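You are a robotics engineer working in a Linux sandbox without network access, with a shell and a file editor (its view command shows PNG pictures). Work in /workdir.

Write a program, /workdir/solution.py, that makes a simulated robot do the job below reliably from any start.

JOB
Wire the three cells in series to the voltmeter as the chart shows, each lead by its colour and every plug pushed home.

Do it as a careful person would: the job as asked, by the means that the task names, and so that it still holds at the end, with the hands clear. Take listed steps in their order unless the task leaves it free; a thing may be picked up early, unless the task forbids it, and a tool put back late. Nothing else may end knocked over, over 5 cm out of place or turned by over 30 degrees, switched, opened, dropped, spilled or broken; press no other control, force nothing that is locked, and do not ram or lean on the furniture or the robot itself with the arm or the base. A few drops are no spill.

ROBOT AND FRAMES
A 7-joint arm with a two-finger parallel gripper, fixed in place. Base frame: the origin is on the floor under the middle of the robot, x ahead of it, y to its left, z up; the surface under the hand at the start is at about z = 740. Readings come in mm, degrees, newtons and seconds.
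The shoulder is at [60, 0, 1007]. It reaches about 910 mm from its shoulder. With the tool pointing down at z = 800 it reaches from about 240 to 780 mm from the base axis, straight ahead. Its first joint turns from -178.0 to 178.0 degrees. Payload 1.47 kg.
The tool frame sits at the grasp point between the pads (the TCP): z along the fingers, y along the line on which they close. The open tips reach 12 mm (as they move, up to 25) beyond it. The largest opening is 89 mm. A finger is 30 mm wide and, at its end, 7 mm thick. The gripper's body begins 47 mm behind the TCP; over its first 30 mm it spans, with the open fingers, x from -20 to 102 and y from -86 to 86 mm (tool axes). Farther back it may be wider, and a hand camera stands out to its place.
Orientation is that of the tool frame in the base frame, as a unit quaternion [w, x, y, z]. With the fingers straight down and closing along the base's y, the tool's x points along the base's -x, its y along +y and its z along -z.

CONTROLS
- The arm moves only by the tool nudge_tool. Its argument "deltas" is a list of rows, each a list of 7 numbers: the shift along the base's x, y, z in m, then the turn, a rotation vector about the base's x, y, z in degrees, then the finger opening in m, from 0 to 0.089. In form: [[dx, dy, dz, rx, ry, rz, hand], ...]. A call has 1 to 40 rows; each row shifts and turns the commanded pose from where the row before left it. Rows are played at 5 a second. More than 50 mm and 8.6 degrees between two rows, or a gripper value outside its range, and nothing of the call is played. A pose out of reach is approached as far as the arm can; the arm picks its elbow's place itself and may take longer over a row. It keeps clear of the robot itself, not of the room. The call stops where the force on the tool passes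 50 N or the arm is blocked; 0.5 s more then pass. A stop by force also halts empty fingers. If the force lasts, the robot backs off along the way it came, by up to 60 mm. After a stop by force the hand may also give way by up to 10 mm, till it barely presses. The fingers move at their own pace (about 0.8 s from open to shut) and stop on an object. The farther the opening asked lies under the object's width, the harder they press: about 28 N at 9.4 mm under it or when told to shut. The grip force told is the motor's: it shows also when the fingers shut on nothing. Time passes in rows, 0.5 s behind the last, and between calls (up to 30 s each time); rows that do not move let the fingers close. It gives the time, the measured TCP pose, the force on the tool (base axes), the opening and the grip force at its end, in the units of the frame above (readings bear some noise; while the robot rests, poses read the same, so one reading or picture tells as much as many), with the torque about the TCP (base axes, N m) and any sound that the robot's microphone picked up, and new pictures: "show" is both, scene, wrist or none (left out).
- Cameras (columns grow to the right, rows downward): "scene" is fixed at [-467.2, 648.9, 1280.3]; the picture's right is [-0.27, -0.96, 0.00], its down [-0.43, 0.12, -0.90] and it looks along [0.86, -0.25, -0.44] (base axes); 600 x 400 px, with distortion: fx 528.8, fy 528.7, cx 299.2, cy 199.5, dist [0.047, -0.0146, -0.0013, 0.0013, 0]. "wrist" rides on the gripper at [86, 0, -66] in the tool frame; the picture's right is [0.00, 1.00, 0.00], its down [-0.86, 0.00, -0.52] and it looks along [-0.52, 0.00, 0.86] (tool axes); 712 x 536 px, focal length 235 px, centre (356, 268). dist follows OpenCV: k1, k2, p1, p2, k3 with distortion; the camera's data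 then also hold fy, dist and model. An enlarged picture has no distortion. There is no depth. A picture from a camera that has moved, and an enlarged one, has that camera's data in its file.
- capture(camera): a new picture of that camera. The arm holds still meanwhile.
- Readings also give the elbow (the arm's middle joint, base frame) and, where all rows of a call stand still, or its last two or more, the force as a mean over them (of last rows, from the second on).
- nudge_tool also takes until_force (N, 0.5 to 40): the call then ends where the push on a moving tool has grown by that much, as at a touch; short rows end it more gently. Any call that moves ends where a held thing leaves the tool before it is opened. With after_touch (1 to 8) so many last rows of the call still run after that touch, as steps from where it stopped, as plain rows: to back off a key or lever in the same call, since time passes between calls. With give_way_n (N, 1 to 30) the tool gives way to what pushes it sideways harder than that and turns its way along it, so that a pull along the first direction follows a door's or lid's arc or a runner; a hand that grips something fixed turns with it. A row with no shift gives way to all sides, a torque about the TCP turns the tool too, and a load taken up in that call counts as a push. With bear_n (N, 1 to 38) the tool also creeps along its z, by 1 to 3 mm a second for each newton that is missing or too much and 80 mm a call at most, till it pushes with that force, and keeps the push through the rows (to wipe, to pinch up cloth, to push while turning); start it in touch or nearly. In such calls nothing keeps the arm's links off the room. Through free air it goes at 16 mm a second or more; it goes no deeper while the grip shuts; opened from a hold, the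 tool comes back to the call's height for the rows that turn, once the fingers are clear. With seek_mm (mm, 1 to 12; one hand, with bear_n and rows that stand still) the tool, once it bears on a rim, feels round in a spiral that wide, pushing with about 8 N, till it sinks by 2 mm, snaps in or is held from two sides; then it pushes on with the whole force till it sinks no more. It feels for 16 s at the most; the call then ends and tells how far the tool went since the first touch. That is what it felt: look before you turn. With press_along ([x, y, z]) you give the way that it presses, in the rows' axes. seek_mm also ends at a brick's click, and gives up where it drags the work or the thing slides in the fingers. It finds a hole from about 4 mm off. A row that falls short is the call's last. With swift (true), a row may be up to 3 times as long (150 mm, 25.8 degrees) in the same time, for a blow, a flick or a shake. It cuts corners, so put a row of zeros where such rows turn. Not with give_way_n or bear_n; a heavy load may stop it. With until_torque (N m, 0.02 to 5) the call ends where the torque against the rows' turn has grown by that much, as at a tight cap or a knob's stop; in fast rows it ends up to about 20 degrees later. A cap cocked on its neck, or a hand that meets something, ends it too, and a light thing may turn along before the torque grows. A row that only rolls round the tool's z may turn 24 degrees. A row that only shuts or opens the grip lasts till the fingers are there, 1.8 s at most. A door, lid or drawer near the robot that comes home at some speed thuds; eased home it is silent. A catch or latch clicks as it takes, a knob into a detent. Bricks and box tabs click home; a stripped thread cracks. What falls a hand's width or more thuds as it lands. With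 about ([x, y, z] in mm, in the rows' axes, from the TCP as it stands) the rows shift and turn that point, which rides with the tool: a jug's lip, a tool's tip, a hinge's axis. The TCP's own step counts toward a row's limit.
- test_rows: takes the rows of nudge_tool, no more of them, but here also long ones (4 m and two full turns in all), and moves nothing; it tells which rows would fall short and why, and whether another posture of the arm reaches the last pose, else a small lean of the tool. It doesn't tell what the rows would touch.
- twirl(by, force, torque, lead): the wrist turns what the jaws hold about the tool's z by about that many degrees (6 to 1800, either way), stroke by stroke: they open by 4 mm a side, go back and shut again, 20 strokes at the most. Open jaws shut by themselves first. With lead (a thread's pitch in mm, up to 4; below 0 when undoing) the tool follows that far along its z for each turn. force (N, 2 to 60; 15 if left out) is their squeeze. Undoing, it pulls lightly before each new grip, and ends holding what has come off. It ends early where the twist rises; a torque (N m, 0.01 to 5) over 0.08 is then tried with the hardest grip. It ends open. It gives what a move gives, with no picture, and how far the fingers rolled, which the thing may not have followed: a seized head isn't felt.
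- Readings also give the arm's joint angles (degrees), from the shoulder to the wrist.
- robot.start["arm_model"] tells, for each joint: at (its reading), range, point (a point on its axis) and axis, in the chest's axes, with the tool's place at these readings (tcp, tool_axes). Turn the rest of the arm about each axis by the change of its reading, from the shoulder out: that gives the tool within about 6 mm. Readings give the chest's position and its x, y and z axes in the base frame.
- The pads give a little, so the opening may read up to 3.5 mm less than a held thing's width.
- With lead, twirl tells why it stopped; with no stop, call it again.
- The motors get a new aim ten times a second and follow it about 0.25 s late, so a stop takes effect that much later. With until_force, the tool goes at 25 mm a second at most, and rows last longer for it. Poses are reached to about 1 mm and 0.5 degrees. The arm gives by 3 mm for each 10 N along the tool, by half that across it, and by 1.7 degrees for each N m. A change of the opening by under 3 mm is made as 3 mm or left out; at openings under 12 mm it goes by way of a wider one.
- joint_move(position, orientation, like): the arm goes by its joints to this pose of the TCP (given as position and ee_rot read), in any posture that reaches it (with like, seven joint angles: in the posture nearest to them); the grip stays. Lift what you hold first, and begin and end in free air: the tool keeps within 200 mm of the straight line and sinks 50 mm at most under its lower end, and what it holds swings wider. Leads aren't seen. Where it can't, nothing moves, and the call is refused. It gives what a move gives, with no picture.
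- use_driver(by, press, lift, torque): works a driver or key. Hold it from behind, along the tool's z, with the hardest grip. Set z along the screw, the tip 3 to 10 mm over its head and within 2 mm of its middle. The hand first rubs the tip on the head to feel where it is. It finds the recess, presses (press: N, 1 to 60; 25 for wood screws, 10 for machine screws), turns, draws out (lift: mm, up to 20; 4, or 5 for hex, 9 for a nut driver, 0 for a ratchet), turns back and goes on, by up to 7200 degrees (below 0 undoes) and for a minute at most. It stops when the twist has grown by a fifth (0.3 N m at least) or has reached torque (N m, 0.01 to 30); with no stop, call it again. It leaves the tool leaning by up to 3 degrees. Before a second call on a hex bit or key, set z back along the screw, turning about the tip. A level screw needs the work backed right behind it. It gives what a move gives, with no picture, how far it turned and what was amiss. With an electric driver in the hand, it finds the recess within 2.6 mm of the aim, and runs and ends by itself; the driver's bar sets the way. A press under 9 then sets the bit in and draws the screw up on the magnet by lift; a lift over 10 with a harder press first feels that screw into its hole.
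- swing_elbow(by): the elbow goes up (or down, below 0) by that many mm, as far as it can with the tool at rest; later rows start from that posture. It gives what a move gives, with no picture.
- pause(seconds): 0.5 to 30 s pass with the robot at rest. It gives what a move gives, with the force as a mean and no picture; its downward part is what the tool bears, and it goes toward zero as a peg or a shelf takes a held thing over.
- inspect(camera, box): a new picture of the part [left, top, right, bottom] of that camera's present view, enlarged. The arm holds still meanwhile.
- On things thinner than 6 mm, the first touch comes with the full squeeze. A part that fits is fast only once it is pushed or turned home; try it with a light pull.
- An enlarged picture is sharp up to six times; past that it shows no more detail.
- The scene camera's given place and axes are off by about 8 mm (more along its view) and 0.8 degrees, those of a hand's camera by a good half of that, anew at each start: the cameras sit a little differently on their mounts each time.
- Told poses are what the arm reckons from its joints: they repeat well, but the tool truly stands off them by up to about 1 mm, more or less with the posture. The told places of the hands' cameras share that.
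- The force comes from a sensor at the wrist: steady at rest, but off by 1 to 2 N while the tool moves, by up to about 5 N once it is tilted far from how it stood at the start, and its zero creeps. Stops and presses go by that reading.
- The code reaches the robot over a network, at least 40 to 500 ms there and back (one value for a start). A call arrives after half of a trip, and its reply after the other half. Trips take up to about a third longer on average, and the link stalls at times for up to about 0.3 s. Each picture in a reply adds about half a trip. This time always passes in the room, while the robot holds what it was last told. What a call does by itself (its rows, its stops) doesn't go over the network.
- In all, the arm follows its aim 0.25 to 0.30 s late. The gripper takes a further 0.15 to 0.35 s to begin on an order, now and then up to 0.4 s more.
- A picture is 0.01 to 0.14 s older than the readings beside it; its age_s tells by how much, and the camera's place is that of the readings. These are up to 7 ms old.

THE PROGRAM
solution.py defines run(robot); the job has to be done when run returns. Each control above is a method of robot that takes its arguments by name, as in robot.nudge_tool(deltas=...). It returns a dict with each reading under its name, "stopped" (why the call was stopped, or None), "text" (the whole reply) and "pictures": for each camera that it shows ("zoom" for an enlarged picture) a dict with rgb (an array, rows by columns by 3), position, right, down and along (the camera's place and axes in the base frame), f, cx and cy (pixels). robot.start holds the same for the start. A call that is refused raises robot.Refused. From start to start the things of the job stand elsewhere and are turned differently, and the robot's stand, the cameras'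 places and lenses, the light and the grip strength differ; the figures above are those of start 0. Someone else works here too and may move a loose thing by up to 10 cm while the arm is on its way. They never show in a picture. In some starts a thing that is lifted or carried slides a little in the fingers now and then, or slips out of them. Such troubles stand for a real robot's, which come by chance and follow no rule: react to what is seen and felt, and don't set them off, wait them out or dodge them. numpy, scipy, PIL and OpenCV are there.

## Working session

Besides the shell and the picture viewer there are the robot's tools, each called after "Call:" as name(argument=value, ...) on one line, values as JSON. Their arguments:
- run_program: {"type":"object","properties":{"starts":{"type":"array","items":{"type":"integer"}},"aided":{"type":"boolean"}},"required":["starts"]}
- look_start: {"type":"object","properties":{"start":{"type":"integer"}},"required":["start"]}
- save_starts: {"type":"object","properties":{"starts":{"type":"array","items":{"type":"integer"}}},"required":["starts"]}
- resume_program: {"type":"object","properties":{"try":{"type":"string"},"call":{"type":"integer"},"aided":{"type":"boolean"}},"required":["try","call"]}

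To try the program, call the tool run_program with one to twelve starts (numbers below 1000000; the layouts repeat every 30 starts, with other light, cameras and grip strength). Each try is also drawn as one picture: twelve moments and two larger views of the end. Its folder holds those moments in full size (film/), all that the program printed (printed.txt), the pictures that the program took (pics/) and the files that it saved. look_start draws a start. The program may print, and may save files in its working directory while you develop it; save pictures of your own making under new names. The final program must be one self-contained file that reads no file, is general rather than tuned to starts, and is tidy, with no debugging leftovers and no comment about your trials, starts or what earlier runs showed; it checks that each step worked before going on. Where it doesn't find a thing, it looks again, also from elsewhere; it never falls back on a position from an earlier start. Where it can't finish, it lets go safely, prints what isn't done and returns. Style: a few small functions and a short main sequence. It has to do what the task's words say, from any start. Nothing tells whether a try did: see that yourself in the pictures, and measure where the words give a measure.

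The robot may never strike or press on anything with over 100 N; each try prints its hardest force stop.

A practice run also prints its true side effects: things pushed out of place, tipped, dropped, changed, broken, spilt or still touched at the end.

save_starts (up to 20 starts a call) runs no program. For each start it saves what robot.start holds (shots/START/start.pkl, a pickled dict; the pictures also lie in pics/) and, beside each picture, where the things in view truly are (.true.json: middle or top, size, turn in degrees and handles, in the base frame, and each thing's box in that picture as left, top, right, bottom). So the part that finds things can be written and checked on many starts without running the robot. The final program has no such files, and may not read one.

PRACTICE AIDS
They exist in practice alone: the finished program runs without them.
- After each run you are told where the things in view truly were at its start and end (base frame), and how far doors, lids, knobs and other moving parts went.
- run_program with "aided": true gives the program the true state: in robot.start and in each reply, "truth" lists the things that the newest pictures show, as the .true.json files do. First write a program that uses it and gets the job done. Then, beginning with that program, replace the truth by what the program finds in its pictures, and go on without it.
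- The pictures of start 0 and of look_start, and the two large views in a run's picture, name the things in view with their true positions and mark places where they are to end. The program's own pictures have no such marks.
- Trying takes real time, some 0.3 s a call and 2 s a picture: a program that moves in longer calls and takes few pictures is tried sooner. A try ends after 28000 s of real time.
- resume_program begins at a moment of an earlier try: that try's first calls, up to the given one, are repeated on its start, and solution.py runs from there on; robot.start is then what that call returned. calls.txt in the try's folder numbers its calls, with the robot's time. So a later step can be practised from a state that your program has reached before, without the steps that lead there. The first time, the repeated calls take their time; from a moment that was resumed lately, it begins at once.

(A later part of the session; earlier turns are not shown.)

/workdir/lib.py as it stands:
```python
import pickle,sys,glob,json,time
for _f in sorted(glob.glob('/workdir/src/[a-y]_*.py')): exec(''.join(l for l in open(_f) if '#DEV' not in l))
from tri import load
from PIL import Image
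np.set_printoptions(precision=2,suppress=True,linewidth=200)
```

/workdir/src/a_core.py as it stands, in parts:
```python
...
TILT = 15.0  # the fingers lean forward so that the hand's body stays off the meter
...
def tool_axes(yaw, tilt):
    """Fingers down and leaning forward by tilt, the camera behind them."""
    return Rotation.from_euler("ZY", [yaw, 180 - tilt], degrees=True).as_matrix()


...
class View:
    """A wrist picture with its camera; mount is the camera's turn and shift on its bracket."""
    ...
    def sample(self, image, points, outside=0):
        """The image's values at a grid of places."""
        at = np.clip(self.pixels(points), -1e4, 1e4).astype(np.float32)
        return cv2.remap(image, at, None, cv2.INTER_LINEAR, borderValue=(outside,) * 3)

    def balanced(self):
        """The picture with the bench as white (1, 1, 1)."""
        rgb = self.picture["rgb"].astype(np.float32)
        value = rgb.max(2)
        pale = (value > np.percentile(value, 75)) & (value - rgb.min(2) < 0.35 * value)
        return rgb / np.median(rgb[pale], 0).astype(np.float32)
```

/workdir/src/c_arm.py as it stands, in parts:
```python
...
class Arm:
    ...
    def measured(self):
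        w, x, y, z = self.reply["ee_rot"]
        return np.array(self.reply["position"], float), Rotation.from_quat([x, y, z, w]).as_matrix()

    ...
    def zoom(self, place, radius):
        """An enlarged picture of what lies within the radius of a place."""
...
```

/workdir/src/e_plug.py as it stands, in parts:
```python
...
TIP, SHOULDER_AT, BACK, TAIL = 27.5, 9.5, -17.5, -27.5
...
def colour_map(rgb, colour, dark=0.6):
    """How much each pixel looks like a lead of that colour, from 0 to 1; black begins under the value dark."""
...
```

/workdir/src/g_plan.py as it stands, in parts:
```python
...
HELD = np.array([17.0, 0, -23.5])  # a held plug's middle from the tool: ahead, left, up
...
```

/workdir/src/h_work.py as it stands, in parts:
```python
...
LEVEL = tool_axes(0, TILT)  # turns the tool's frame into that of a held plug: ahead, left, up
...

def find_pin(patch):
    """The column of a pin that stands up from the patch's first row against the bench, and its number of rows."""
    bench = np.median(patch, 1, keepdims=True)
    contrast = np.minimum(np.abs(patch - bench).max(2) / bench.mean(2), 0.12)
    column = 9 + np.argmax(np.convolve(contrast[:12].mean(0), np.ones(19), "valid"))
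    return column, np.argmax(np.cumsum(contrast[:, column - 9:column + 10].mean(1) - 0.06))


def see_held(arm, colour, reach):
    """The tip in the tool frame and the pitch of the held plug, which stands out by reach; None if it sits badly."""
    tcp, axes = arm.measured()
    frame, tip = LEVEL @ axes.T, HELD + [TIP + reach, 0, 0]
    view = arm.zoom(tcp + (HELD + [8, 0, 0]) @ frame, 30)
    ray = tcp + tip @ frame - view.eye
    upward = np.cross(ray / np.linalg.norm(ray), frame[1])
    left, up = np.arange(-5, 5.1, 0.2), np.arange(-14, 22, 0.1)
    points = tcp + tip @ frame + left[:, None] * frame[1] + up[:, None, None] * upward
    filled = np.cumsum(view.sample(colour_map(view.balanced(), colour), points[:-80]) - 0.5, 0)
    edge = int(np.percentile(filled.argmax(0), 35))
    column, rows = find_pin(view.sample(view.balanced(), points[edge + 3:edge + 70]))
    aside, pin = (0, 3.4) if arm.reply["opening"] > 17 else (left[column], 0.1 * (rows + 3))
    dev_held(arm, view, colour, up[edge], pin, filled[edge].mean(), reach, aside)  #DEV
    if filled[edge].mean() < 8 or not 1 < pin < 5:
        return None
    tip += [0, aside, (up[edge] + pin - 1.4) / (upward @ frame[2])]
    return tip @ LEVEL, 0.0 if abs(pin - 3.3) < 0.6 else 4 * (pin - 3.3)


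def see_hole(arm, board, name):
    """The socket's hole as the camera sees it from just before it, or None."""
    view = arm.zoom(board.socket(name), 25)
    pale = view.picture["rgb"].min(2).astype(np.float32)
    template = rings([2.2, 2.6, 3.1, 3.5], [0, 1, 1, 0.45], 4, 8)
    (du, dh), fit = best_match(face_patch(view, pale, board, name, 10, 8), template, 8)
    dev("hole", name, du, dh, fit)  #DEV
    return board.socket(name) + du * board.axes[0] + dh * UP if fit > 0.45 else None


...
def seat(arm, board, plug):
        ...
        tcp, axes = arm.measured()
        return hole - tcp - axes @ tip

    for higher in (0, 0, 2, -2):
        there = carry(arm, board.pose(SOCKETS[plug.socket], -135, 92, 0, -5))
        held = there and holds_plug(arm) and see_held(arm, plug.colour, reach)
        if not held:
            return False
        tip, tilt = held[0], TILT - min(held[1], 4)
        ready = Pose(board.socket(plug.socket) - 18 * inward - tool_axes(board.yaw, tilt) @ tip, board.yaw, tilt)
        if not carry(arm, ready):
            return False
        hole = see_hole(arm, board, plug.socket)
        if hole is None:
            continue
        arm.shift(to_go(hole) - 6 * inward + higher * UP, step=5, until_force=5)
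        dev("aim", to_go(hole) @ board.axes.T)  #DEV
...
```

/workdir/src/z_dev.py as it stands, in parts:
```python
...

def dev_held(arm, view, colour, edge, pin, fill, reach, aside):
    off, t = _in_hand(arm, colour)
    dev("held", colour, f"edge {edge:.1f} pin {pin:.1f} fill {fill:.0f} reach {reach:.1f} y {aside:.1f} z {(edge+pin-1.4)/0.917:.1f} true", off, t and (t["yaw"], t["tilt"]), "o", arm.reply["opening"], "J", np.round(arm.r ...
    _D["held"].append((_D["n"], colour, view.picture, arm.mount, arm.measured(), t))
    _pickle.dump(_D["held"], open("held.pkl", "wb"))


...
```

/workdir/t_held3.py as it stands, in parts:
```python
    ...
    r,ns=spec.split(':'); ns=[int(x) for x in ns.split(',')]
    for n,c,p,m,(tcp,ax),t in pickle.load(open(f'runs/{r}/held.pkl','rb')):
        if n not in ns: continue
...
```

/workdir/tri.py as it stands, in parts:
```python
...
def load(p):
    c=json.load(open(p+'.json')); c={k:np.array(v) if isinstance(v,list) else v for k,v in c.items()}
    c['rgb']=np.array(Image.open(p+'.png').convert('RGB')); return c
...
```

View /workdir/v/a.png

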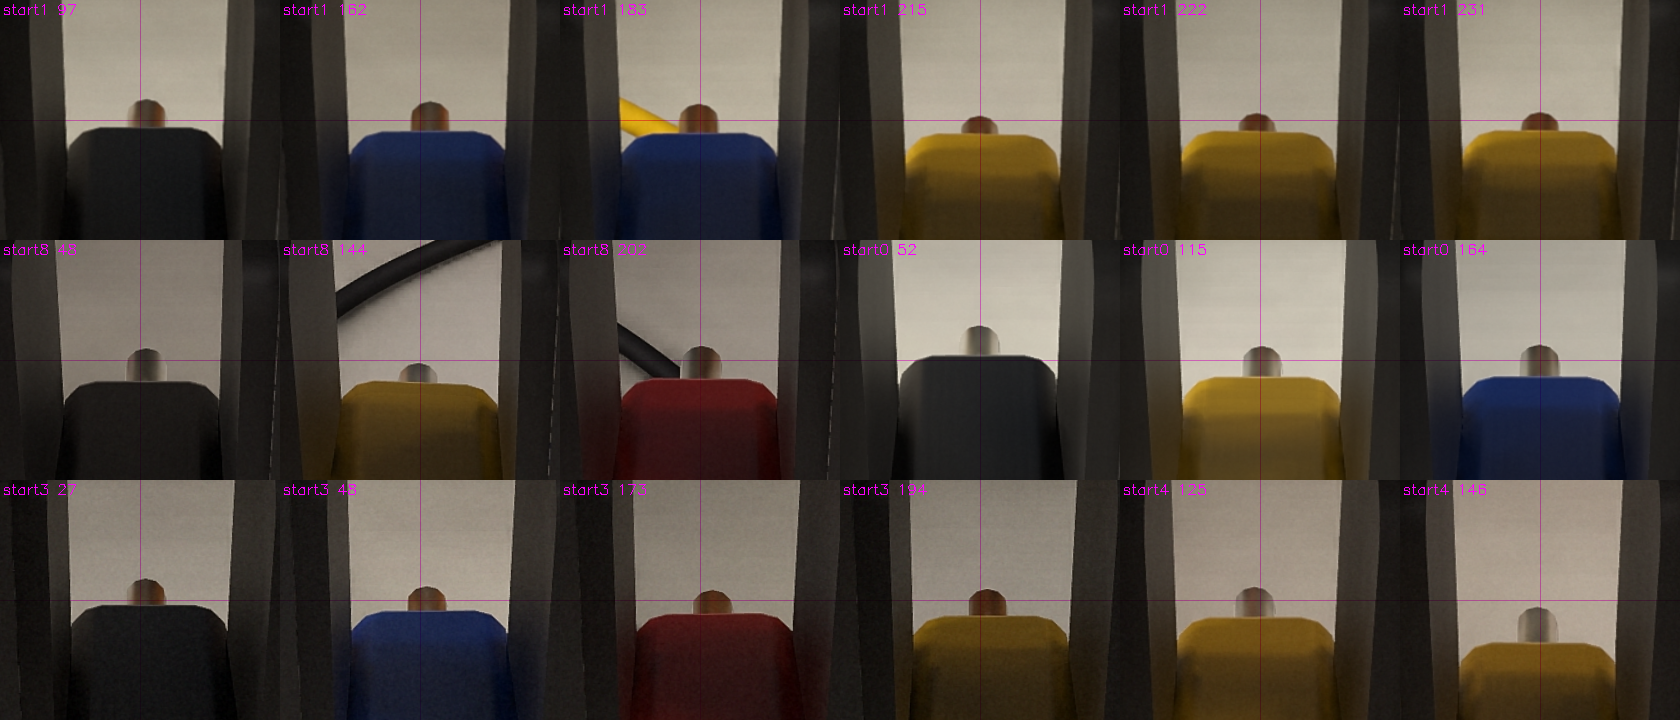

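```bash
cd /workdir && python3 - <<'EOF'
def between(path, a, b, new):
    s=open(path).read(); i=s.index(a); j=s.index(b,i) if b else len(s)
    open(path,'w').write(s[:i]+new+s[j:])
between('src/h_work.py','def find_pin','def see_hole','''def find_pin(sample, edge):
    """The side offset and top of the pin's round end where it shows over the body's edge, and how well it fits."""
    turn = np.radians(np.arange(0, 181, 10))
    normals = np.vstack([np.stack([np.cos(turn), np.sin(turn)], 1), [(1, 0), (-1, 0)] * 2])
    rim = 1.9 * normals - [0, 1.9] - np.outer([0] * len(turn) + [0.4, 0.4, 0.8, 0.8], [0, 1])
    tops = np.array(list(product(np.arange(-3, 3.1, 0.1), edge + np.arange(1, 6, 0.1))))
    inside, outside = (sample(tops[:, None] + rim + way * normals) for way in (-0.25, 0.25))
    step = np.minimum(np.abs(inside - outside).max(2) / outside.mean(2), 0.15) / 0.15
    shown = tops[:, None, 1] + rim[:, 1] > edge + 0.4
    fit = (step * shown).sum(1) / (shown.sum(1) + 4)
    return *tops[np.argmax(fit)], fit.max()


def see_held(arm, colour, reach):
    """The tip in the tool frame and the pitch of the held plug, which stands out by reach; None if it sits badly."""
    tcp, axes = arm.measured()
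    frame, tip = LEVEL @ axes.T, HELD + [TIP + reach, 0, 0]
    view = arm.zoom(tcp + (HELD + [8, 0, 0]) @ frame, 30)
    origin, rgb = tcp + tip @ frame, view.balanced()
    across_view = np.array([frame[1], np.cross(origin - view.eye, frame[1]) / np.linalg.norm(origin - view.eye)])
    grid = np.stack(np.meshgrid(np.arange(-5, 5.1, 0.2), np.arange(-14, 14, 0.1)), -1)
    filled = np.cumsum(view.sample(colour_map(rgb, colour), origin + grid @ across_view) - 0.5, 0)
    row = int(np.percentile(filled.argmax(0), 35))
    edge = grid[row, 0, 1]
    aside, top, fit = find_pin(lambda places: view.sample(rgb, origin + places @ across_view), edge)
    ahead, _, up = frame @ across_view[1]
    pitch = 3.6 * (top - edge - 3.3) - np.degrees(np.arcsin(ahead)) + 23.5 + 0.45 * top
    if arm.reply["opening"] > 17:
        aside, top, fit, pitch = 0, edge + 3.4, 1, 0
    dev_held(arm, view, colour, edge, top - edge, filled[row].mean(), reach, aside, fit, pitch)  #DEV
    if filled[row].mean() < 8 or fit < 0.45 or not -11 < pitch < 7:
        return None
    return (tip + [0, aside, (top - 1.3) / up]) @ LEVEL, min(pitch, 4) if abs(pitch) > 2.5 else 0


''')
s=open('src/h_work.py').read().replace("TILT - min(held[1], 4)","TILT - held[1]"); open('src/h_work.py','w').write(s)
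s=open('src/z_dev.py').read().replace("reach, aside):","reach, aside, fit, pitch):").replace("fill {fill:.0f}","fill {fill:.0f} fit {fit:.2f} p {pitch:.1f}").replace("pin-1.4","pin-1.3"); open('src/z_dev.py','w').write(s)
EOF
cat > t_held2.py <<'EOF'
from lib import *
src=open('src/h_work.py').read(); src=src[src.index('def see_held'):src.index('def see_hole')]; exec(src)
L=[]
def dev_held(*a): L[:]=a[3:]
class A: pass
R=[]
for r in sys.argv[1:]:
    o=[]
    for n,c,p,m,(tcp,ax),t in pickle.load(open(f'runs/{r}/held.pkl','rb')):
        a=A(); a.measured=lambda:(tcp,ax); a.zoom=lambda *k:View(p,m); a.reply={'opening':14}
        h=see_held(a,c,0)
        off=tool_axes(0,TILT)@ax.T@(t['centre']-tcp)-HELD; pitch=t['tilt']-70
        if h is None: o.append(f'{n}:NONE f{L[5]:.2f} p{L[6]:.0f}/{pitch}'); continue
        e=LEVEL@h[0]-HELD; dz=e[2]-off[2]-TIP*np.radians(pitch); R.append((dz,L[6]-pitch,off[0]))
        o.append(f'{n}:y{e[1]:.1f} f{L[5]:.2f} dz{dz:.1f} p{L[6]:.0f}/{pitch}')
    print(r,' | '.join(o))
print(np.mean(R,0),np.std(R,0))
EOF
python3 t_held2.py 013_start{0,1,3,4,8,14} 012_start0
```

```text
013_start0 31:y0.1 f0.85 dz0.5 p0/0 | 52:y-0.2 f0.84 dz1.7 p1/0 | 73:y0.1 f0.85 dz0.5 p0/0 | 94:y-0.4 f0.85 dz-0.4 p0/0 | 115:y-0.3 f0.85 dz-0.3 p-0/0 | 122:y-0.1 f0.85 dz0.4 p-0/0 | 143:y0.5 f0.85 dz-0.3 p0/1 | 164:y0.0 f0.85 dz-0.6 p1/0 | 185:y0.5 f0.85 dz0.3 p-0/-1
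013_start1 27:y-0.1 f0.85 dz-0.1 p0/0 | 48:y-0.1 f0.85 dz0.7 p1/0 | 69:y-0.5 f0.85 dz0.5 p1/0 | 76:y-0.2 f0.85 dz-0.0 p0/0 | 97:y-0.8 f0.85 dz0.8 p1/0 | 104:y-0.3 f0.85 dz0.5 p1/0 | 141:y-0.4 f0.85 dz0.3 p1/0 | 162:y-1.2 f0.85 dz-0.6 p1/1 | 183:y-0.1 f0.85 dz0.1 p1/0 | 215:y-0.1 f0.81 dz2.0 p-4/-3 | 222:y0.1 f0.81 dz2.1 p-4/-3 | 231:y-0.2 f0.81 dz0.2 p-4/-2
013_start3 27:y-0.8 f0.84 dz0.3 p-0/0 | 48:y-0.9 f0.84 dz1.2 p-0/-1 | 69:y-1.0 f0.84 dz0.7 p-0/0 | 90:y-1.1 f0.85 dz0.5 p0/0 | 173:y-1.1 f0.84 dz-1.0 p-1/-1 | 194:y-1.0 f0.84 dz0.2 p-1/0 | 215:y-1.2 f0.85 dz0.3 p1/0 | 253:y-0.3 f0.84 dz-0.2 p-0/0
013_start4 33:y0.2 f0.85 dz0.4 p1/0 | 40:y0.2 f0.85 dz0.2 p1/0 | 61:y0.3 f0.81 dz-0.4 p-0/0 | 83:y0.5 f0.85 dz-0.1 p2/2 | 104:y0.6 f0.85 dz0.4 p2/2 | 125:y0.5 f0.85 dz-1.1 p-1/0 | 146:y0.2 f0.85 dz-1.1 p0/0 | 167:y0.6 f0.85 dz0.4 p2/2 | 206:y-0.2 f0.85 dz0.4 p4/3
013_start8 27:y-0.1 f0.85 dz-0.1 p1/0 | 48:y-0.4 f0.85 dz-0.3 p-1/0 | 69:y-0.4 f0.84 dz0.2 p2/0 | 108:y-0.4 f0.85 dz0.2 p-1/-1 | 126:y-0.9 f0.84 dz0.5 p-2/-2 | 144:y0.1 f0.83 dz0.1 p-5/-5 | 181:y-0.4 f0.85 dz0.4 p-1/-1 | 202:y-0.3 f0.85 dz0.1 p0/0 | 223:y-0.3 f0.85 dz0.4 p-0/0 | 244:y-0.4 f0.85 dz-0.1 p3/2
013_start14 27:y1.8 f0.85 dz0.2 p1/0 | 86:y1.7 f0.85 dz0.7 p-0/0 | 93:y1.7 f0.85 dz0.3 p1/0 | 111:y1.6 f0.85 dz0.3 p0/0 | 118:y1.4 f0.85 dz-0.1 p-0/0 | 139:y1.9 f0.85 dz0.5 p-1/0 | 166:NONE f0.30 p3/-11 | 184:y1.5 f0.85 dz-0.0 p-0/0 | 191:y1.6 f0.85 dz0.2 p-0/0 | 209:y1.3 f0.85 dz0.2 p-0/0 | 216:y1.8 f0.85 dz-0.7 p-0/0 | 234:NONE f0.29 p4/-11 | 252:y1.4 f0.85 dz0.4 p1/0 | 259:y1.4 f0.85 dz0.0 p1/0 | 280:y2.1 f0.85 dz0.2 p0/-1
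012_start0 27:y0.1 f0.79 dz1.2 p1/0 | 49:y-0.2 f0.85 dz0.4 p0/0 | 71:y0.2 f0.84 dz-0.3 p1/0 | 93:y0.0 f0.85 dz-0.1 p1/0 | 115:y0.4 f0.85 dz0.7 p0/0 | 137:y0.3 f0.85 dz-0.3 p1/1 | 159:y0.3 f0.85 dz0.2 p1/0 | 167:y-0.2 f0.79 dz0.2 p-1/-2 | 175:y0.4 f0.77 dz0.1 p-4/-4 | 200:y-0.1 f0.84 dz0.8 p1/0 | 208:y0.0 f0.85 dz1.3 p-1/-2 | 216:y0.2 f0.83 dz1.4 p-2/-3 | 241:y0.3 f0.85 dz1.2 p1/0 | 263:y-0.5 f0.80 dz-0.7 p1/0
[0.25 0.26 0.25] [0.61 0.63 1.14]
```

```bash
cd /workdir && python3 - <<'EOF'
import re,glob,numpy as np
R=[]
for f in sorted(glob.glob('runs/013_*/log.txt')):
    for l in open(f):
        w=l.split()
        if len(w)>2 and w[2] in('aim','poke'):
            x=np.array(re.search(r'\[(.*?)\]',l).group(1).split(),float)
            if w[2]=='aim': a=x
            else: R.append((*a,*x))
R=np.array(R); miss=R[:,4]>-4.5
print(len(R),miss.sum()); print(R[miss]); print(R[~miss].mean(0).round(2),R[~miss].std(0).round(2)); print(np.corrcoef(R[~miss].T).round(2)[[0,2]][:,[3,5]])
EOF
```

```text
55 10
[[-0.7  6.4  0.8 -0.1 -1.3  0.2]
 [ 0.7  6.   0.4  0.8 -1.3  0.3]
 [ 0.6  6.  -0.6  0.4  0.2 -0.5]
 [ 0.1  6.5  0.5 -0.1  3.8  0.8]
 [ 0.2  6.6  0.2  0.6  2.   0.2]
 [ 0.7  6.9  0.3 -1.   0.6 -0.3]
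 [ 0.2  5.3 -0.6  1.   1.9  0.8]
 [-0.   6.  -0.1 -1.1  0.4 -0.1]
 [-0.5  6.  -0.4 -0.7  1.9  0.4]
 [-0.5  6.5 -0.2 -0.2 -1.1  0.3]]
[ 0.11  5.95 -0.09 -0.07 -8.36  0.16] [0.45 0.39 0.46 0.7  1.55 0.43]
[[-0.07 -0.09]
 [ 0.17  0.02]]
```

```bash
cd /workdir && cat build.sh && wc -l src/*.py && cat src/a_core.py src/b_board.py src/c_arm.py src/d_cal.py
```

```text
#!/bin/bash
cd /workdir
if [ "$1" = final ]; then cat src/[a-y]_*.py | grep -v '#DEV' > solution.py; else cat src/[a-z]_*.py $2 > solution.py; fi
python3 -m py_compile solution.py && wc -l solution.py
   94 src/a_core.py
   36 src/b_board.py
  125 src/c_arm.py
  102 src/d_cal.py
   74 src/e_plug.py
  108 src/f_survey.py
  159 src/g_plan.py
  234 src/h_work.py
   98 src/z_dev.py
 1030 total
"""Wires three cells in series to a voltmeter with four banana leads. Lengths in mm, angles in degrees."""
from collections import namedtuple
from itertools import product

import cv2
import numpy as np
from scipy.ndimage import gaussian_filter1d
from scipy.optimize import least_squares, minimize
from scipy.spatial.transform import Rotation

UP = np.array([0.0, 0.0, 1.0])
BENCH = 740.0
SOCKET_Z = BENCH + 46
# Distance of each socket along the board from the first, as the chart orders them.
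SOCKETS = {"Zn1": 0, "Cu1": 54, "Zn2": 140, "Cu2": 194, "Zn3": 280, "Cu3": 334, "V+": 435, "COM": 489}
CHART = {"yellow": ("Cu1", "Zn2"), "blue": ("Cu2", "Zn3"), "red": ("Cu3", "V+"), "black": ("Zn1", "COM")}
SHORT = ("yellow", "blue", "red")
TILT = 15.0  # the fingers lean forward so that the hand's body stays off the meter
HIGH = 270.0  # height of the tool at which the arm may swing over everything
OPEN = 26.0

Pose = namedtuple("Pose", "place yaw tilt")


def heading(yaw):
    return np.array([np.cos(np.radians(yaw)), np.sin(np.radians(yaw)), 0.0])


def wrap(angle):
    return (angle + 180) % 360 - 180


def tool_axes(yaw, tilt):
    """Fingers down and leaning forward by tilt, the camera behind them."""
    return Rotation.from_euler("ZY", [yaw, 180 - tilt], degrees=True).as_matrix()


class Board:
    """The row of sockets: u runs along it to the right, v into its face, h up from the bench."""

    def __init__(self, x, y, yaw):
        self.origin, self.yaw = np.array([x, y, BENCH]), yaw
        self.axes = np.array([heading(yaw - 90), heading(yaw), UP])

    def world(self, points):
        return self.origin + np.asarray(points, float) @ self.axes

    def local(self, points):
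        return (np.asarray(points, float) - self.origin) @ self.axes.T

    def socket(self, name):
        return self.world([SOCKETS[name], 0, SOCKET_Z - BENCH])

    def pose(self, u, v, h, turn=0.0, tilt=TILT):
        return Pose(self.world([u, v, h]), self.yaw + turn, tilt)


class View:
    """A wrist picture with its camera; mount is the camera's turn and shift on its bracket."""

    def __init__(self, picture, mount=np.zeros(6)):
        self.picture = picture
        told = np.array([picture["right"], picture["down"], picture["along"]], float)
        self.axes = Rotation.from_rotvec(mount[:3], degrees=True).as_matrix() @ told
        self.eye = np.array(picture["position"], float) + mount[3:] @ told
        self.f, self.centre = picture["f"], np.array([picture["cx"], picture["cy"]]) - 0.5

    def pixels(self, points):
        q = (np.asarray(points, float) - self.eye) @ self.axes.T
        return self.centre + self.f * q[..., :2] / np.maximum(q[..., 2:], 1e-3)

    def shows(self, points):
        at = self.pixels(points)
        return bool(np.all((at >= 0) & (at < self.picture["rgb"].shape[1::-1])))

    def rays(self, pixels):
        q = (np.asarray(pixels, float) - self.centre) / self.f
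        return q @ self.axes[:2] + self.axes[2]

    def on_level(self, pixels, z):
        rays = self.rays(pixels)
        return self.eye + rays * (z - self.eye[2]) / rays[..., 2:]

    def sample(self, image, points, outside=0):
        """The image's values at a grid of places."""
        at = np.clip(self.pixels(points), -1e4, 1e4).astype(np.float32)
        return cv2.remap(image, at, None, cv2.INTER_LINEAR, borderValue=(outside,) * 3)

    def balanced(self):
        """The picture with the bench as white (1, 1, 1)."""
        rgb = self.picture["rgb"].astype(np.float32)
        value = rgb.max(2)
        pale = (value > np.percentile(value, 75)) & (value - rgb.min(2) < 0.35 * value)
        return rgb / np.median(rgb[pale], 0).astype(np.float32)


def hues(rgb, low, high, saturation=0.45, value=0.25):
    hsv = cv2.cvtColor(rgb, cv2.COLOR_RGB2HSV)
    return ((hsv[..., 0] - low) % 360 < high - low) & (hsv[..., 1] > saturation) & (hsv[..., 2] > value)


def spot_board(view):
    """The board's rough pose from its coloured discs, dark boxes and blue jars, or None."""
    rgb = view.balanced()
    discs = hues(rgb, -10, 25, value=0.55)
    maps = [cv2.GaussianBlur(m.astype(np.float32), (0, 0), 1.5)
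            for m in (discs, rgb.max(2) < 0.5, hues(rgb, 195, 220), rgb.min(2) > 0.6)]
    marks = [[(SOCKETS[s], 0, 46) for s in ("Cu1", "Cu2", "Cu3", "V+")],
             [(u + du, 0, 46) for u in (0, 140, 280, 435) for du in (-20, 27, 74)],
             [(u, 25, 100) for u in (27, 167, 307)],
             [(u, -25, 0) for u in range(0, 500, 60)]]

    def score(pose):
        board = Board(*pose)
        return sum(w * view.sample(m, board.world(p)[None]).mean()
                   for w, m, p in zip((0.5, 0.2, 0.2, 0.1), maps, marks))

    _, _, stats, middles = cv2.connectedComponentsWithStats(discs.astype(np.uint8))
    places = view.on_level(middles[1:][stats[1:, 4] > 8], SOCKET_Z)
    guesses = []
    for a in places:
        for b in places:
            yaw = np.degrees(np.arctan2(*(b - a)[1::-1])) + 90
            if 80 < np.linalg.norm(b - a) < 400 and (a - view.eye) @ heading(yaw) > 0:
                guesses += [(*(a - SOCKETS[s] * heading(yaw - 90))[:2], yaw) for s in ("Cu1", "Cu2", "Cu3")]
    if not guesses:
        return None
    best = minimize(lambda p: -score(p), max(guesses, key=score), method="Nelder-Mead",
                    options={"initial_simplex": max(guesses, key=score) + np.vstack([np.zeros(3), np.diag([4, 4, 1])])})
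    return Board(*best.x) if -best.fun > 0.45 else None


def shifted(pose, offset):
    return pose._replace(place=pose.place + offset)


class Arm:
    """Keeps the commanded pose. Its yaw isn't wrapped, as the wrist can't turn for ever."""

    def __init__(self, robot):
        self.robot, self.reply, self.mount = robot, robot.start, np.zeros(6)
        self.model = {key: np.array(value, float) for key, value in robot.start["arm_model"].items()}
        self.chest, self.hand = np.array(robot.start["chest position"]), robot.start["opening"]
        self.start = self.measured()
        self.take_measured(0.0)

    def measured(self):
        w, x, y, z = self.reply["ee_rot"]
        return np.array(self.reply["position"], float), Rotation.from_quat([x, y, z, w]).as_matrix()

    def take_measured(self, near_yaw):
        place, self.axes = self.measured()
        yaw = np.degrees(np.arctan2(-self.axes[0, 1], self.axes[1, 1]))
        self.pose = Pose(place, near_yaw + wrap(yaw - near_yaw), np.degrees(np.arcsin(-self.axes[2, 0])))

    def bearing(self, place):
        x, y, _ = place - self.chest - self.model["point"][0]
        return np.degrees(np.arctan2(y, x))

    def tool_at(self, joints):
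        turns = Rotation.from_rotvec(self.model["axis"] * (joints - self.model["at"])[:, None], degrees=True)
        place, axes = self.model["tcp"], self.model["tool_axes"].T
        for point, turn in zip(self.model["point"][::-1], turns.as_matrix()[::-1]):
            place, axes = point + turn @ (place - point), turn @ axes
        return self.chest + place, axes

    def posture(self, pose, side):
        """Joint angles for a pose with the wrist wound to one side (-1 or 1), and their strain (under 1 is easy)."""
        roll = 180 * side - pose.yaw + self.bearing(pose.place)
        if abs(roll) > 235:
            return None, np.inf
        wanted = tool_axes(pose.yaw, pose.tilt)

        def misfit(joints):
            place, axes = self.tool_at(joints)
            return [*(place - pose.place), *(200 * (axes - wanted).ravel()), joints[2] / 60, joints[4] / 60,
                    max(joints[3] - 145, 0) / 12, max(abs(joints[6]) - 160, 0) / 8]

        guess = [self.bearing(pose.place), 20, 0, 100, 0, 80, np.clip(roll, -160, 160)]
        fit = least_squares(misfit, guess, method="lm", max_nfev=400, ftol=1e-3)
        return fit.x, np.linalg.norm(fit.fun)

    def eased(self, pose, side):
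        """The pose turned as far as the wrist needs to stay off its stop."""
        return pose._replace(yaw=side * max(side * pose.yaw, side * self.bearing(pose.place) + 25))

    def swing(self, pose, side):
        """Goes by the joints to a pose high over the bench."""
        x, y, z, w = Rotation.from_matrix(tool_axes(pose.yaw, pose.tilt)).as_quat()
        try:
            self.reply = self.robot.joint_move(position=pose.place.tolist(), orientation=[w, x, y, z],
                                               like=self.posture(pose, side)[0].tolist())
        except self.robot.Refused:
            return False
        self.take_measured(pose.yaw)
        return np.linalg.norm(self.pose.place - pose.place) < 5

    def rows(self, poses, step):
        rows, last, axes = [], self.pose, self.axes
        for pose in poses:
            shift, yaw, tilt = (to - since for to, since in zip(pose, last))
            count = int(max(np.linalg.norm(shift) / step, np.hypot(yaw, tilt) / 7)) + 1
            for part in np.arange(1, count + 1) / count:
                to_axes = tool_axes(last.yaw + part * yaw, last.tilt + part * tilt)
                turn = Rotation.from_matrix(to_axes @ axes.T).as_rotvec(degrees=True)
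                rows.append([*(shift / count / 1000), *turn, self.hand / 1000])
                axes = to_axes
            last = pose
        return rows

    def go(self, *poses, step=35, **options):
        """Moves through the poses and tells whether it got there."""
        rows = self.rows(poses, step)
        for first in range(0, len(rows), 40):
            self.reply = self.robot.nudge_tool(deltas=rows[first:first + 40], **options)
            if self.reply["stopped"]:
                break
        (place, axes), wanted = self.measured(), tool_axes(*poses[-1][1:])
        short = np.linalg.norm(place - poses[-1].place) > 4 + 0.4 * self.force() or np.abs(axes - wanted).max() > 0.06
        dev_move(self, poses, short, options)  #DEV
        if self.reply["stopped"] or short:
            self.take_measured((self.pose.yaw + poses[-1].yaw) / 2)
            return False
        self.pose, self.axes = poses[-1], wanted
        return True

    def shift(self, offset, **options):
        return self.go(shifted(self.pose, offset), **options)

    def to_height(self, height, **options):
        return self.shift((BENCH + height - self.pose.place[2]) * UP, **options)

    def force(self):
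        return np.linalg.norm(self.reply["wrist_force"])

    def grip(self, opening):
        """Drives the fingers to an opening and tells the one that they reach."""
        self.hand = opening
        self.reply = self.robot.nudge_tool(deltas=[[0, 0, 0, 0, 0, 0, opening / 1000]] * 3)
        return self.reply["opening"]

    def look(self):
        return View(self.robot.capture(camera="wrist")["pictures"]["wrist"], self.mount)

    def zoom(self, place, radius):
        """An enlarged picture of what lies within the radius of a place."""
        tcp, axes = self.measured()
        start = self.robot.start["pictures"]["wrist"]
        seen_at_start = self.start[0] + self.start[1] @ axes.T @ (place - tcp)
        view = View(start, self.mount)
        size = np.array(start["rgb"].shape[1::-1])
        half = size * np.clip(radius * view.f / ((seen_at_start - view.eye) @ view.axes[2]) / size[1], 1 / 12, 0.5)
        middle = np.clip(view.pixels(seen_at_start), half, size - half)
        box = [int(edge) for edge in (*(middle - half), *(middle + half))]
        return View(self.robot.inspect(camera="wrist", box=box)["pictures"]["zoom"], self.mount)


def face_patch(view, image, board, name, half, scale):
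    """The face round a socket as seen square on, with scale pixels to the mm."""
    steps = np.arange(-half * scale, half * scale + 1) / scale
    du, dh = np.meshgrid(steps, steps)
    return view.sample(image, board.socket(name) + du[..., None] * board.axes[0] + dh[..., None] * UP)


def best_match(patch, template, scale):
    """Offset in mm of the template's best place from the patch's middle, and how well it fits."""
    fit = cv2.matchTemplate(patch, template, cv2.TM_CCOEFF_NORMED)
    row, col = np.unravel_index(np.argmax(fit[1:-1, 1:-1]), (fit.shape[0] - 2, fit.shape[1] - 2))
    near = fit[row:row + 3, col:col + 3]
    fine = [0.5 * (a - c) / min(a - 2 * b + c, -1e-9) for a, b, c in (near[1], near[:, 1])]
    return (np.array([col, row]) + 1 + np.clip(fine, -1, 1) - (fit.shape[0] - 1) / 2) / scale, near[1, 1]


def rings(radii, values, half, scale):
    steps = np.arange(-half * scale, half * scale + 1) / scale
    return np.interp(np.hypot(*np.meshgrid(steps, steps)), radii, values).astype(np.float32)


def see_discs(view, board):
    """Pixels of the middles of the socket discs that are in plain view."""
    value, found = view.balanced().max(2), {}
    template = rings([2, 3, 11.3, 12.7], [0.3, 1, 1, 0], 14, 2)
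    for name in list(SOCKETS)[:-1]:
        if view.shows(board.socket(name) + np.outer([-30, 30], board.axes[0])):
            (du, dh), fit = best_match(face_patch(view, value, board, name, 30, 2), template, 2)
            if fit > 0.88:
                found[name] = view.pixels(board.socket(name) + du * board.axes[0] + dh * UP)
    return found


def see_fingers(arm):
    """The point between the fingertips, a picture of it and the pixel column at which it shows."""
    tcp, axes = arm.measured()
    middle = tcp + 24 * axes[:, 2]
    view = arm.zoom(middle, 38)
    x, y = np.arange(-8.0, 9), np.arange(-32, 32, 0.1)
    points = middle + x[:, None, None] * axes[:, 0] + y[:, None] * axes[:, 1]
    dark = (view.sample(view.balanced().max(2), points) < 0.4).mean(0)
    slope = np.gradient(gaussian_filter1d(dark, 4))
    pairs = (slope - slope[:, None]) * (abs(y - y[:, None] - arm.hand) < 5)
    left, right = y[list(np.unravel_index(np.argmax(pairs), pairs.shape))]
    dev("gap", pairs.max(), right - left, (left + right) / 2)  #DEV
    if pairs.max() < 0.08:
        return []
    return [(middle, view.picture, view.pixels(middle + (left + right) / 2 * axes[:, 1])[0])]


def calibrate(views, fingers, board):
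    """Fits the board's pose and the camera's mount to the discs in several views and to the fingertips."""
    sights = [(view.picture, see_discs(view, board)) for view in views]

    def misfit(x):
        errors = [x[3:6] / 1.5, x[6:] / 10]
        for picture, discs in sights:
            view = View(picture, x[3:])
            for name, pixel in discs.items():
                place = Board(*x[:3]).socket(name)
                errors.append((view.pixels(place) - pixel) * np.linalg.norm(place - view.eye) / view.f)
        for place, picture, column in fingers:
            view = View(picture, x[3:])
            errors.append(np.repeat(view.pixels(place)[0] - column, 50) * np.linalg.norm(place - view.eye) / view.f)
        return np.concatenate(errors)

    fit = least_squares(misfit, [*board.origin[:2], board.yaw, *np.zeros(6)], loss="soft_l1", f_scale=1.5)
    dev("cal", fit.x, [len(d) for _, d in sights], fit.fun[6:].std())  #DEV
    return Board(*fit.x[:3]), fit.x[3:], sum(len(discs) for _, discs in sights)


def find_board(arm):
    """Spots the board, then measures it and the camera's mount from nearby."""
    board = spot_board(View(arm.robot.start["pictures"]["wrist"]))
    for bearing in (45, 75, 15, 105, -15):
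        if board is not None:
            arm.swing(board.pose(245, -130, HIGH, -20, 0), -1)
            arm.grip(OPEN)
            views = [arm.look()]
            board = spot_board(views[0])
        if board is not None:
            arm.go(board.pose(245, -240, 110, -20, 0))
            fingers = see_fingers(arm)
            for pose in (board.pose(40, -150, 110, -25, 30), board.pose(170, -130, 100, -35, 10),
                         board.pose(400, -170, 190, -45, 5), board.pose(330, -120, 90, -40, 30)):
                arm.go(pose)
                views.append(arm.look())
            for _ in range(2):
                board, arm.mount, count = calibrate([View(view.picture, arm.mount) for view in views], fingers, board)
            if count >= 10:
                return board
        rise(arm)
        arm.swing(Pose(arm.chest + 420 * heading(bearing) + 100 * UP, bearing - 25, 0), -1)
        board = spot_board(arm.look())
    return None


def rise(arm):
    if arm.pose.place[2] < BENCH + HIGH - 10:
        arm.to_height(HIGH, step=25)
```

```bash
cd /workdir && cat src/e_plug.py src/f_survey.py
```

```text
# A plug along its own axis, from its middle: relief -27.5 to -17.5, body to 9.5, pin to 27.5.
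TIP, SHOULDER_AT, BACK, TAIL = 27.5, 9.5, -17.5, -27.5
BODY = np.array([(x, y, z) for x in (BACK + 2, SHOULDER_AT - 2) for y in (-5, 5) for z in (-5, 5)])
HUES = {"red": (-20, 12), "yellow": (36, 65), "blue": (205, 250)}


class Plug:
    def __init__(self, colour, middle, yaw, roll=0.0):
        self.colour, self.middle, self.yaw, self.roll = colour, np.array(middle), yaw, roll
        self.axes = Rotation.from_euler("ZX", [yaw, roll], degrees=True).as_matrix().T
        self.fit, self.sight, self.socket = 0.0, None, None

    def world(self, points):
        return self.middle + np.asarray(points, float) @ self.axes


def colour_map(rgb, colour, dark=0.6):
    """How much each pixel looks like a lead of that colour, from 0 to 1; black begins under the value dark."""
    hue, saturation, value = cv2.split(cv2.cvtColor(cv2.GaussianBlur(rgb, (0, 0), 0.6), cv2.COLOR_RGB2HSV))
    if colour == "black":
        return np.clip(2.5 * (1 - value / dark), 0, 1) * np.clip((0.16 - saturation * value) / 0.06, 0, 1)
    low, high = HUES[colour]
    return np.clip((saturation - 0.15) / 0.4, 0, 1) * ((hue - low) % 360 < high - low) * np.clip(value / 0.15, 0, 1)


def outline(view, plug, count=48):
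    """Pixels round the silhouette of the plug's body, their outward normals and the pixels per mm."""
    scale = view.f / ((plug.middle - view.eye) @ view.axes[2])
    corners = view.pixels(plug.world(BODY))
    turn = np.linspace(0, 2 * np.pi, 24, endpoint=False)
    rounded = corners[:, None] + 2 * scale * np.stack([np.cos(turn), np.sin(turn)], 1)
    hull = rounded.reshape(-1, 2)[cv2.convexHull(rounded.reshape(-1, 2).astype(np.float32), returnPoints=False)[:, 0]]
    sides = np.roll(hull, -1, 0) - hull
    ends = np.cumsum(np.linalg.norm(sides, axis=1))
    along = np.linspace(0, ends[-1], count, endpoint=False)
    i = np.searchsorted(ends, along, side="right")
    sides = sides[i] / np.linalg.norm(sides[i], axis=1, keepdims=True)
    return np.roll(hull, -1, 0)[i] - sides * (ends[i] - along)[:, None], sides[:, ::-1] * [1, -1], scale


def values(image, pixels):
    return cv2.remap(image, np.clip(pixels, -1e4, 1e4).reshape(1, -1, 2).astype(np.float32), None,
                     cv2.INTER_LINEAR).reshape(pixels.shape[:-1])


def likeness(view, shade, plug):
    """How well a colour map shows the plug: body filled, edge clear, relief at the tail and none at the pin."""
    edge, normal, scale = outline(view, plug)
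    steps = np.array([0.5, 1.5, 3.0])[:, None, None] * scale * normal
    body = values(shade, edge - steps).mean() - values(shade, edge + steps).mean()
    tail = values(shade, view.pixels(plug.world([(x, 0, 0) for x in (-24, -27, -30, -34)]))).mean()
    pin = values(shade, view.pixels(plug.world([(x, 0, 0) for x in (22, 25, 29, 32)]))).mean()
    return 0.8 * body + 0.2 * (tail - pin)


def fit_lying(view, shade, colour, place, roll):
    """The best pose of a plug that lies on the bench, on a face or on an edge, with its body near the place."""
    def plug(x):
        return Plug(colour, np.array([x[0], x[1], BENCH + 7 / heading(roll)[0]]) + 4 * heading(x[2]), x[2], roll)

    def refine(x):
        return minimize(lambda x: -likeness(view, shade, plug(x)), x, method="Nelder-Mead",
                        options={"initial_simplex": x + np.vstack([np.zeros(3), np.diag([2, 2, 8])]),
                                 "xatol": 0.15, "fatol": 1e-3})

    yaw = max(range(0, 360, 15), key=lambda yaw: likeness(view, shade, plug([*place[:2], yaw])))
    best = min((refine(np.array([*place[:2], yaw + flip])) for flip in (0, 180)), key=lambda r: r.fun)
    found = plug(best.x)
    found.fit = -best.fun
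    return found


# Boxes on the bench as (u, v, h) ranges: base plate, meter, cell stands and jars.
SOLIDS = [((-51, 546), (-3, 110), (0, 8)), ((402, 522), (0, 100), (0, 158))] \
    + [((u - 25, u + 79), (0, 100), (0, 76)) for u in (0, 140, 280)] \
    + [((u - 12, u + 79), (12, 90), (0, 180)) for u in (0, 140, 280)]
BENCH_EDGE = -274


def solids(seated):
    return np.array(SOLIDS + [((SOCKETS[s] - 8, SOCKETS[s] + 8), (-38, 0), (38, 54)) for s in seated], float)


class Sight:
    """What a view shows on the bench: a map for each colour, without the fingers, the apparatus and the floor."""

    def __init__(self, view, board, seated):
        rgb = view.balanced()
        pixels = np.stack(np.meshgrid(np.arange(1, rgb.shape[1], 3), np.arange(1, rgb.shape[0], 3)), -1)
        across, down = np.moveaxis((pixels - view.centre) / view.f, -1, 0)
        eye, rays = board.local(view.eye), view.rays(pixels) @ board.axes.T
        free = (down < 0.075) | ((abs(across) > 0.2 + 0.9 * down) & (down < 0.7))
        free &= eye[1] - rays[..., 1] * eye[2] / rays[..., 2] > BENCH_EDGE
        for box in solids(seated) + [-2, 2]:
            ends = (box - eye[:, None]) / rays[..., None]
            free &= np.maximum(ends.min(-1).max(-1), 0) > ends.max(-1).min(-1)
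        free = cv2.resize(free.astype(np.float32), rgb.shape[1::-1])
        self.view, self.shades = view, {colour: colour_map(rgb, colour) * free for colour in CHART}
        self.unshadowed = {**self.shades, "black": colour_map(rgb, "black", 0.38) * free}

    def shade(self, colour, points):
        return values(self.shades[colour], self.view.pixels(points))

    def others(self, colour, points):
        return np.max([values(self.unshadowed[other], self.view.pixels(points)) for other in CHART if other != colour], 0)

    def fit(self, colour, place, roll=0.0):
        plug = fit_lying(self.view, self.shades[colour], colour, place, roll)
        plug.sight = self
        return plug

    def plugs(self, colour, grid):
        """The plugs of a colour that lie on a 1 mm grid of places."""
        mask = self.view.sample(self.shades[colour], grid) > 0.45
        depth = cv2.GaussianBlur(cv2.distanceTransform(mask.astype(np.uint8), cv2.DIST_L2, 5), (0, 0), 3)
        depth[cv2.dilate((depth > 15).astype(np.uint8), np.ones((61, 61))) > 0] = 0
        found = []
        for _ in range(6):
            peak = np.unravel_index(np.argmax(depth), depth.shape)
            if depth[peak] < 2.8:
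                break
            depth[np.linalg.norm(grid - grid[peak], axis=2) < 17] = 0
            found.append(self.fit(colour, grid[peak]))
        return [plug for plug in found if plug.fit > 0.45]


def look_from(arm, board, u, v=-96, turn=180):
    """Goes high over the bench; turned round, the camera stands straight above the row of sockets."""
    rise(arm)
    return arm.swing(board.pose(u, v, HIGH + 15, turn, 0), 1 if turn or u > 200 else -1)


def loose_plugs(board, found, seated):
    """The best of the plugs found, each with its socket: left goes to left, so that no lead is crossed."""
    loose = []
    for colour, ends in CHART.items():
        sockets, best = [name for name in ends if name not in seated], []
        for plug in sorted(found, key=lambda plug: -plug.fit):
            if plug.colour == colour and all(np.linalg.norm(other.middle - plug.middle) > 19 for other in best):
                best.append(plug)
        for plug, name in zip(sorted(best[:len(sockets)], key=lambda plug: board.local(plug.middle)[0]), sockets):
            plug.socket = name
            loose.append(plug)
    return loose


def survey(arm, board, seated):
    """The loose plugs and the sights of the bench: from both ends, and from more places while a plug is missing."""
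    ends = sorted([(0,), (510,)], key=lambda end: abs(end[0] - board.local(arm.pose.place)[0]))
    found, sights = [], []
    for station in (*ends, (250,), (590, -20), (400, -96, 0), (100, -96, 0), (-80, -20)):
        look_from(arm, board, *station)
        sights.append(Sight(arm.look(), board, seated))
        grid = np.meshgrid(station[0] + np.arange(-300, 300), np.arange(BENCH_EDGE, 200), 7)
        grid = board.world(np.stack(grid, -1)[:, :, 0])
        found += [plug for colour in CHART for plug in sights[-1].plugs(colour, grid)]
        loose = loose_plugs(board, found, seated)
        if len(sights) > 1 and len(loose) + len(seated) == len(SOCKETS):
            break
    dev_survey(board, loose, found, sights)  #DEV
    return loose, sights


def see_gaps(arm, board):
    """For each socket with a plug of the right colour in it: how much farther that stands out than the others."""
    lengths, names = {}, list(SOCKETS)
    across, out = np.meshgrid(np.arange(-12, 12, 0.25), np.arange(12, 55, 0.25))
    for pair in zip(names[::2], names[1::2]):
        middle = np.mean([SOCKETS[name] for name in pair])
        look_from(arm, board, middle, -105)
        view = arm.zoom(board.world([middle, -25, 50]), 45)
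        for colour, name in [(colour, name) for colour in CHART for name in CHART[colour] if name in pair]:
            points = board.world(np.stack([SOCKETS[name] + across, -out, np.full(out.shape, 52)], -1))
            width = 0.25 * (view.sample(colour_map(view.balanced(), colour), points) > 0.5).sum(1)
            body = np.cumsum(np.clip(width - 11, -2, 2))
            dev("GAP", name, out[np.argmax(body), 0] - 27, body.max(), width[20], width[-1])  #DEV
            if body.max() > 50 and width[-1] < 11:
                lengths[name] = out[np.argmax(body), 0]
    usual = np.clip(np.median([SHOULDER_AT - BACK, *lengths.values()]), 25, 29)
    return {name: length - usual for name, length in lengths.items()}
```

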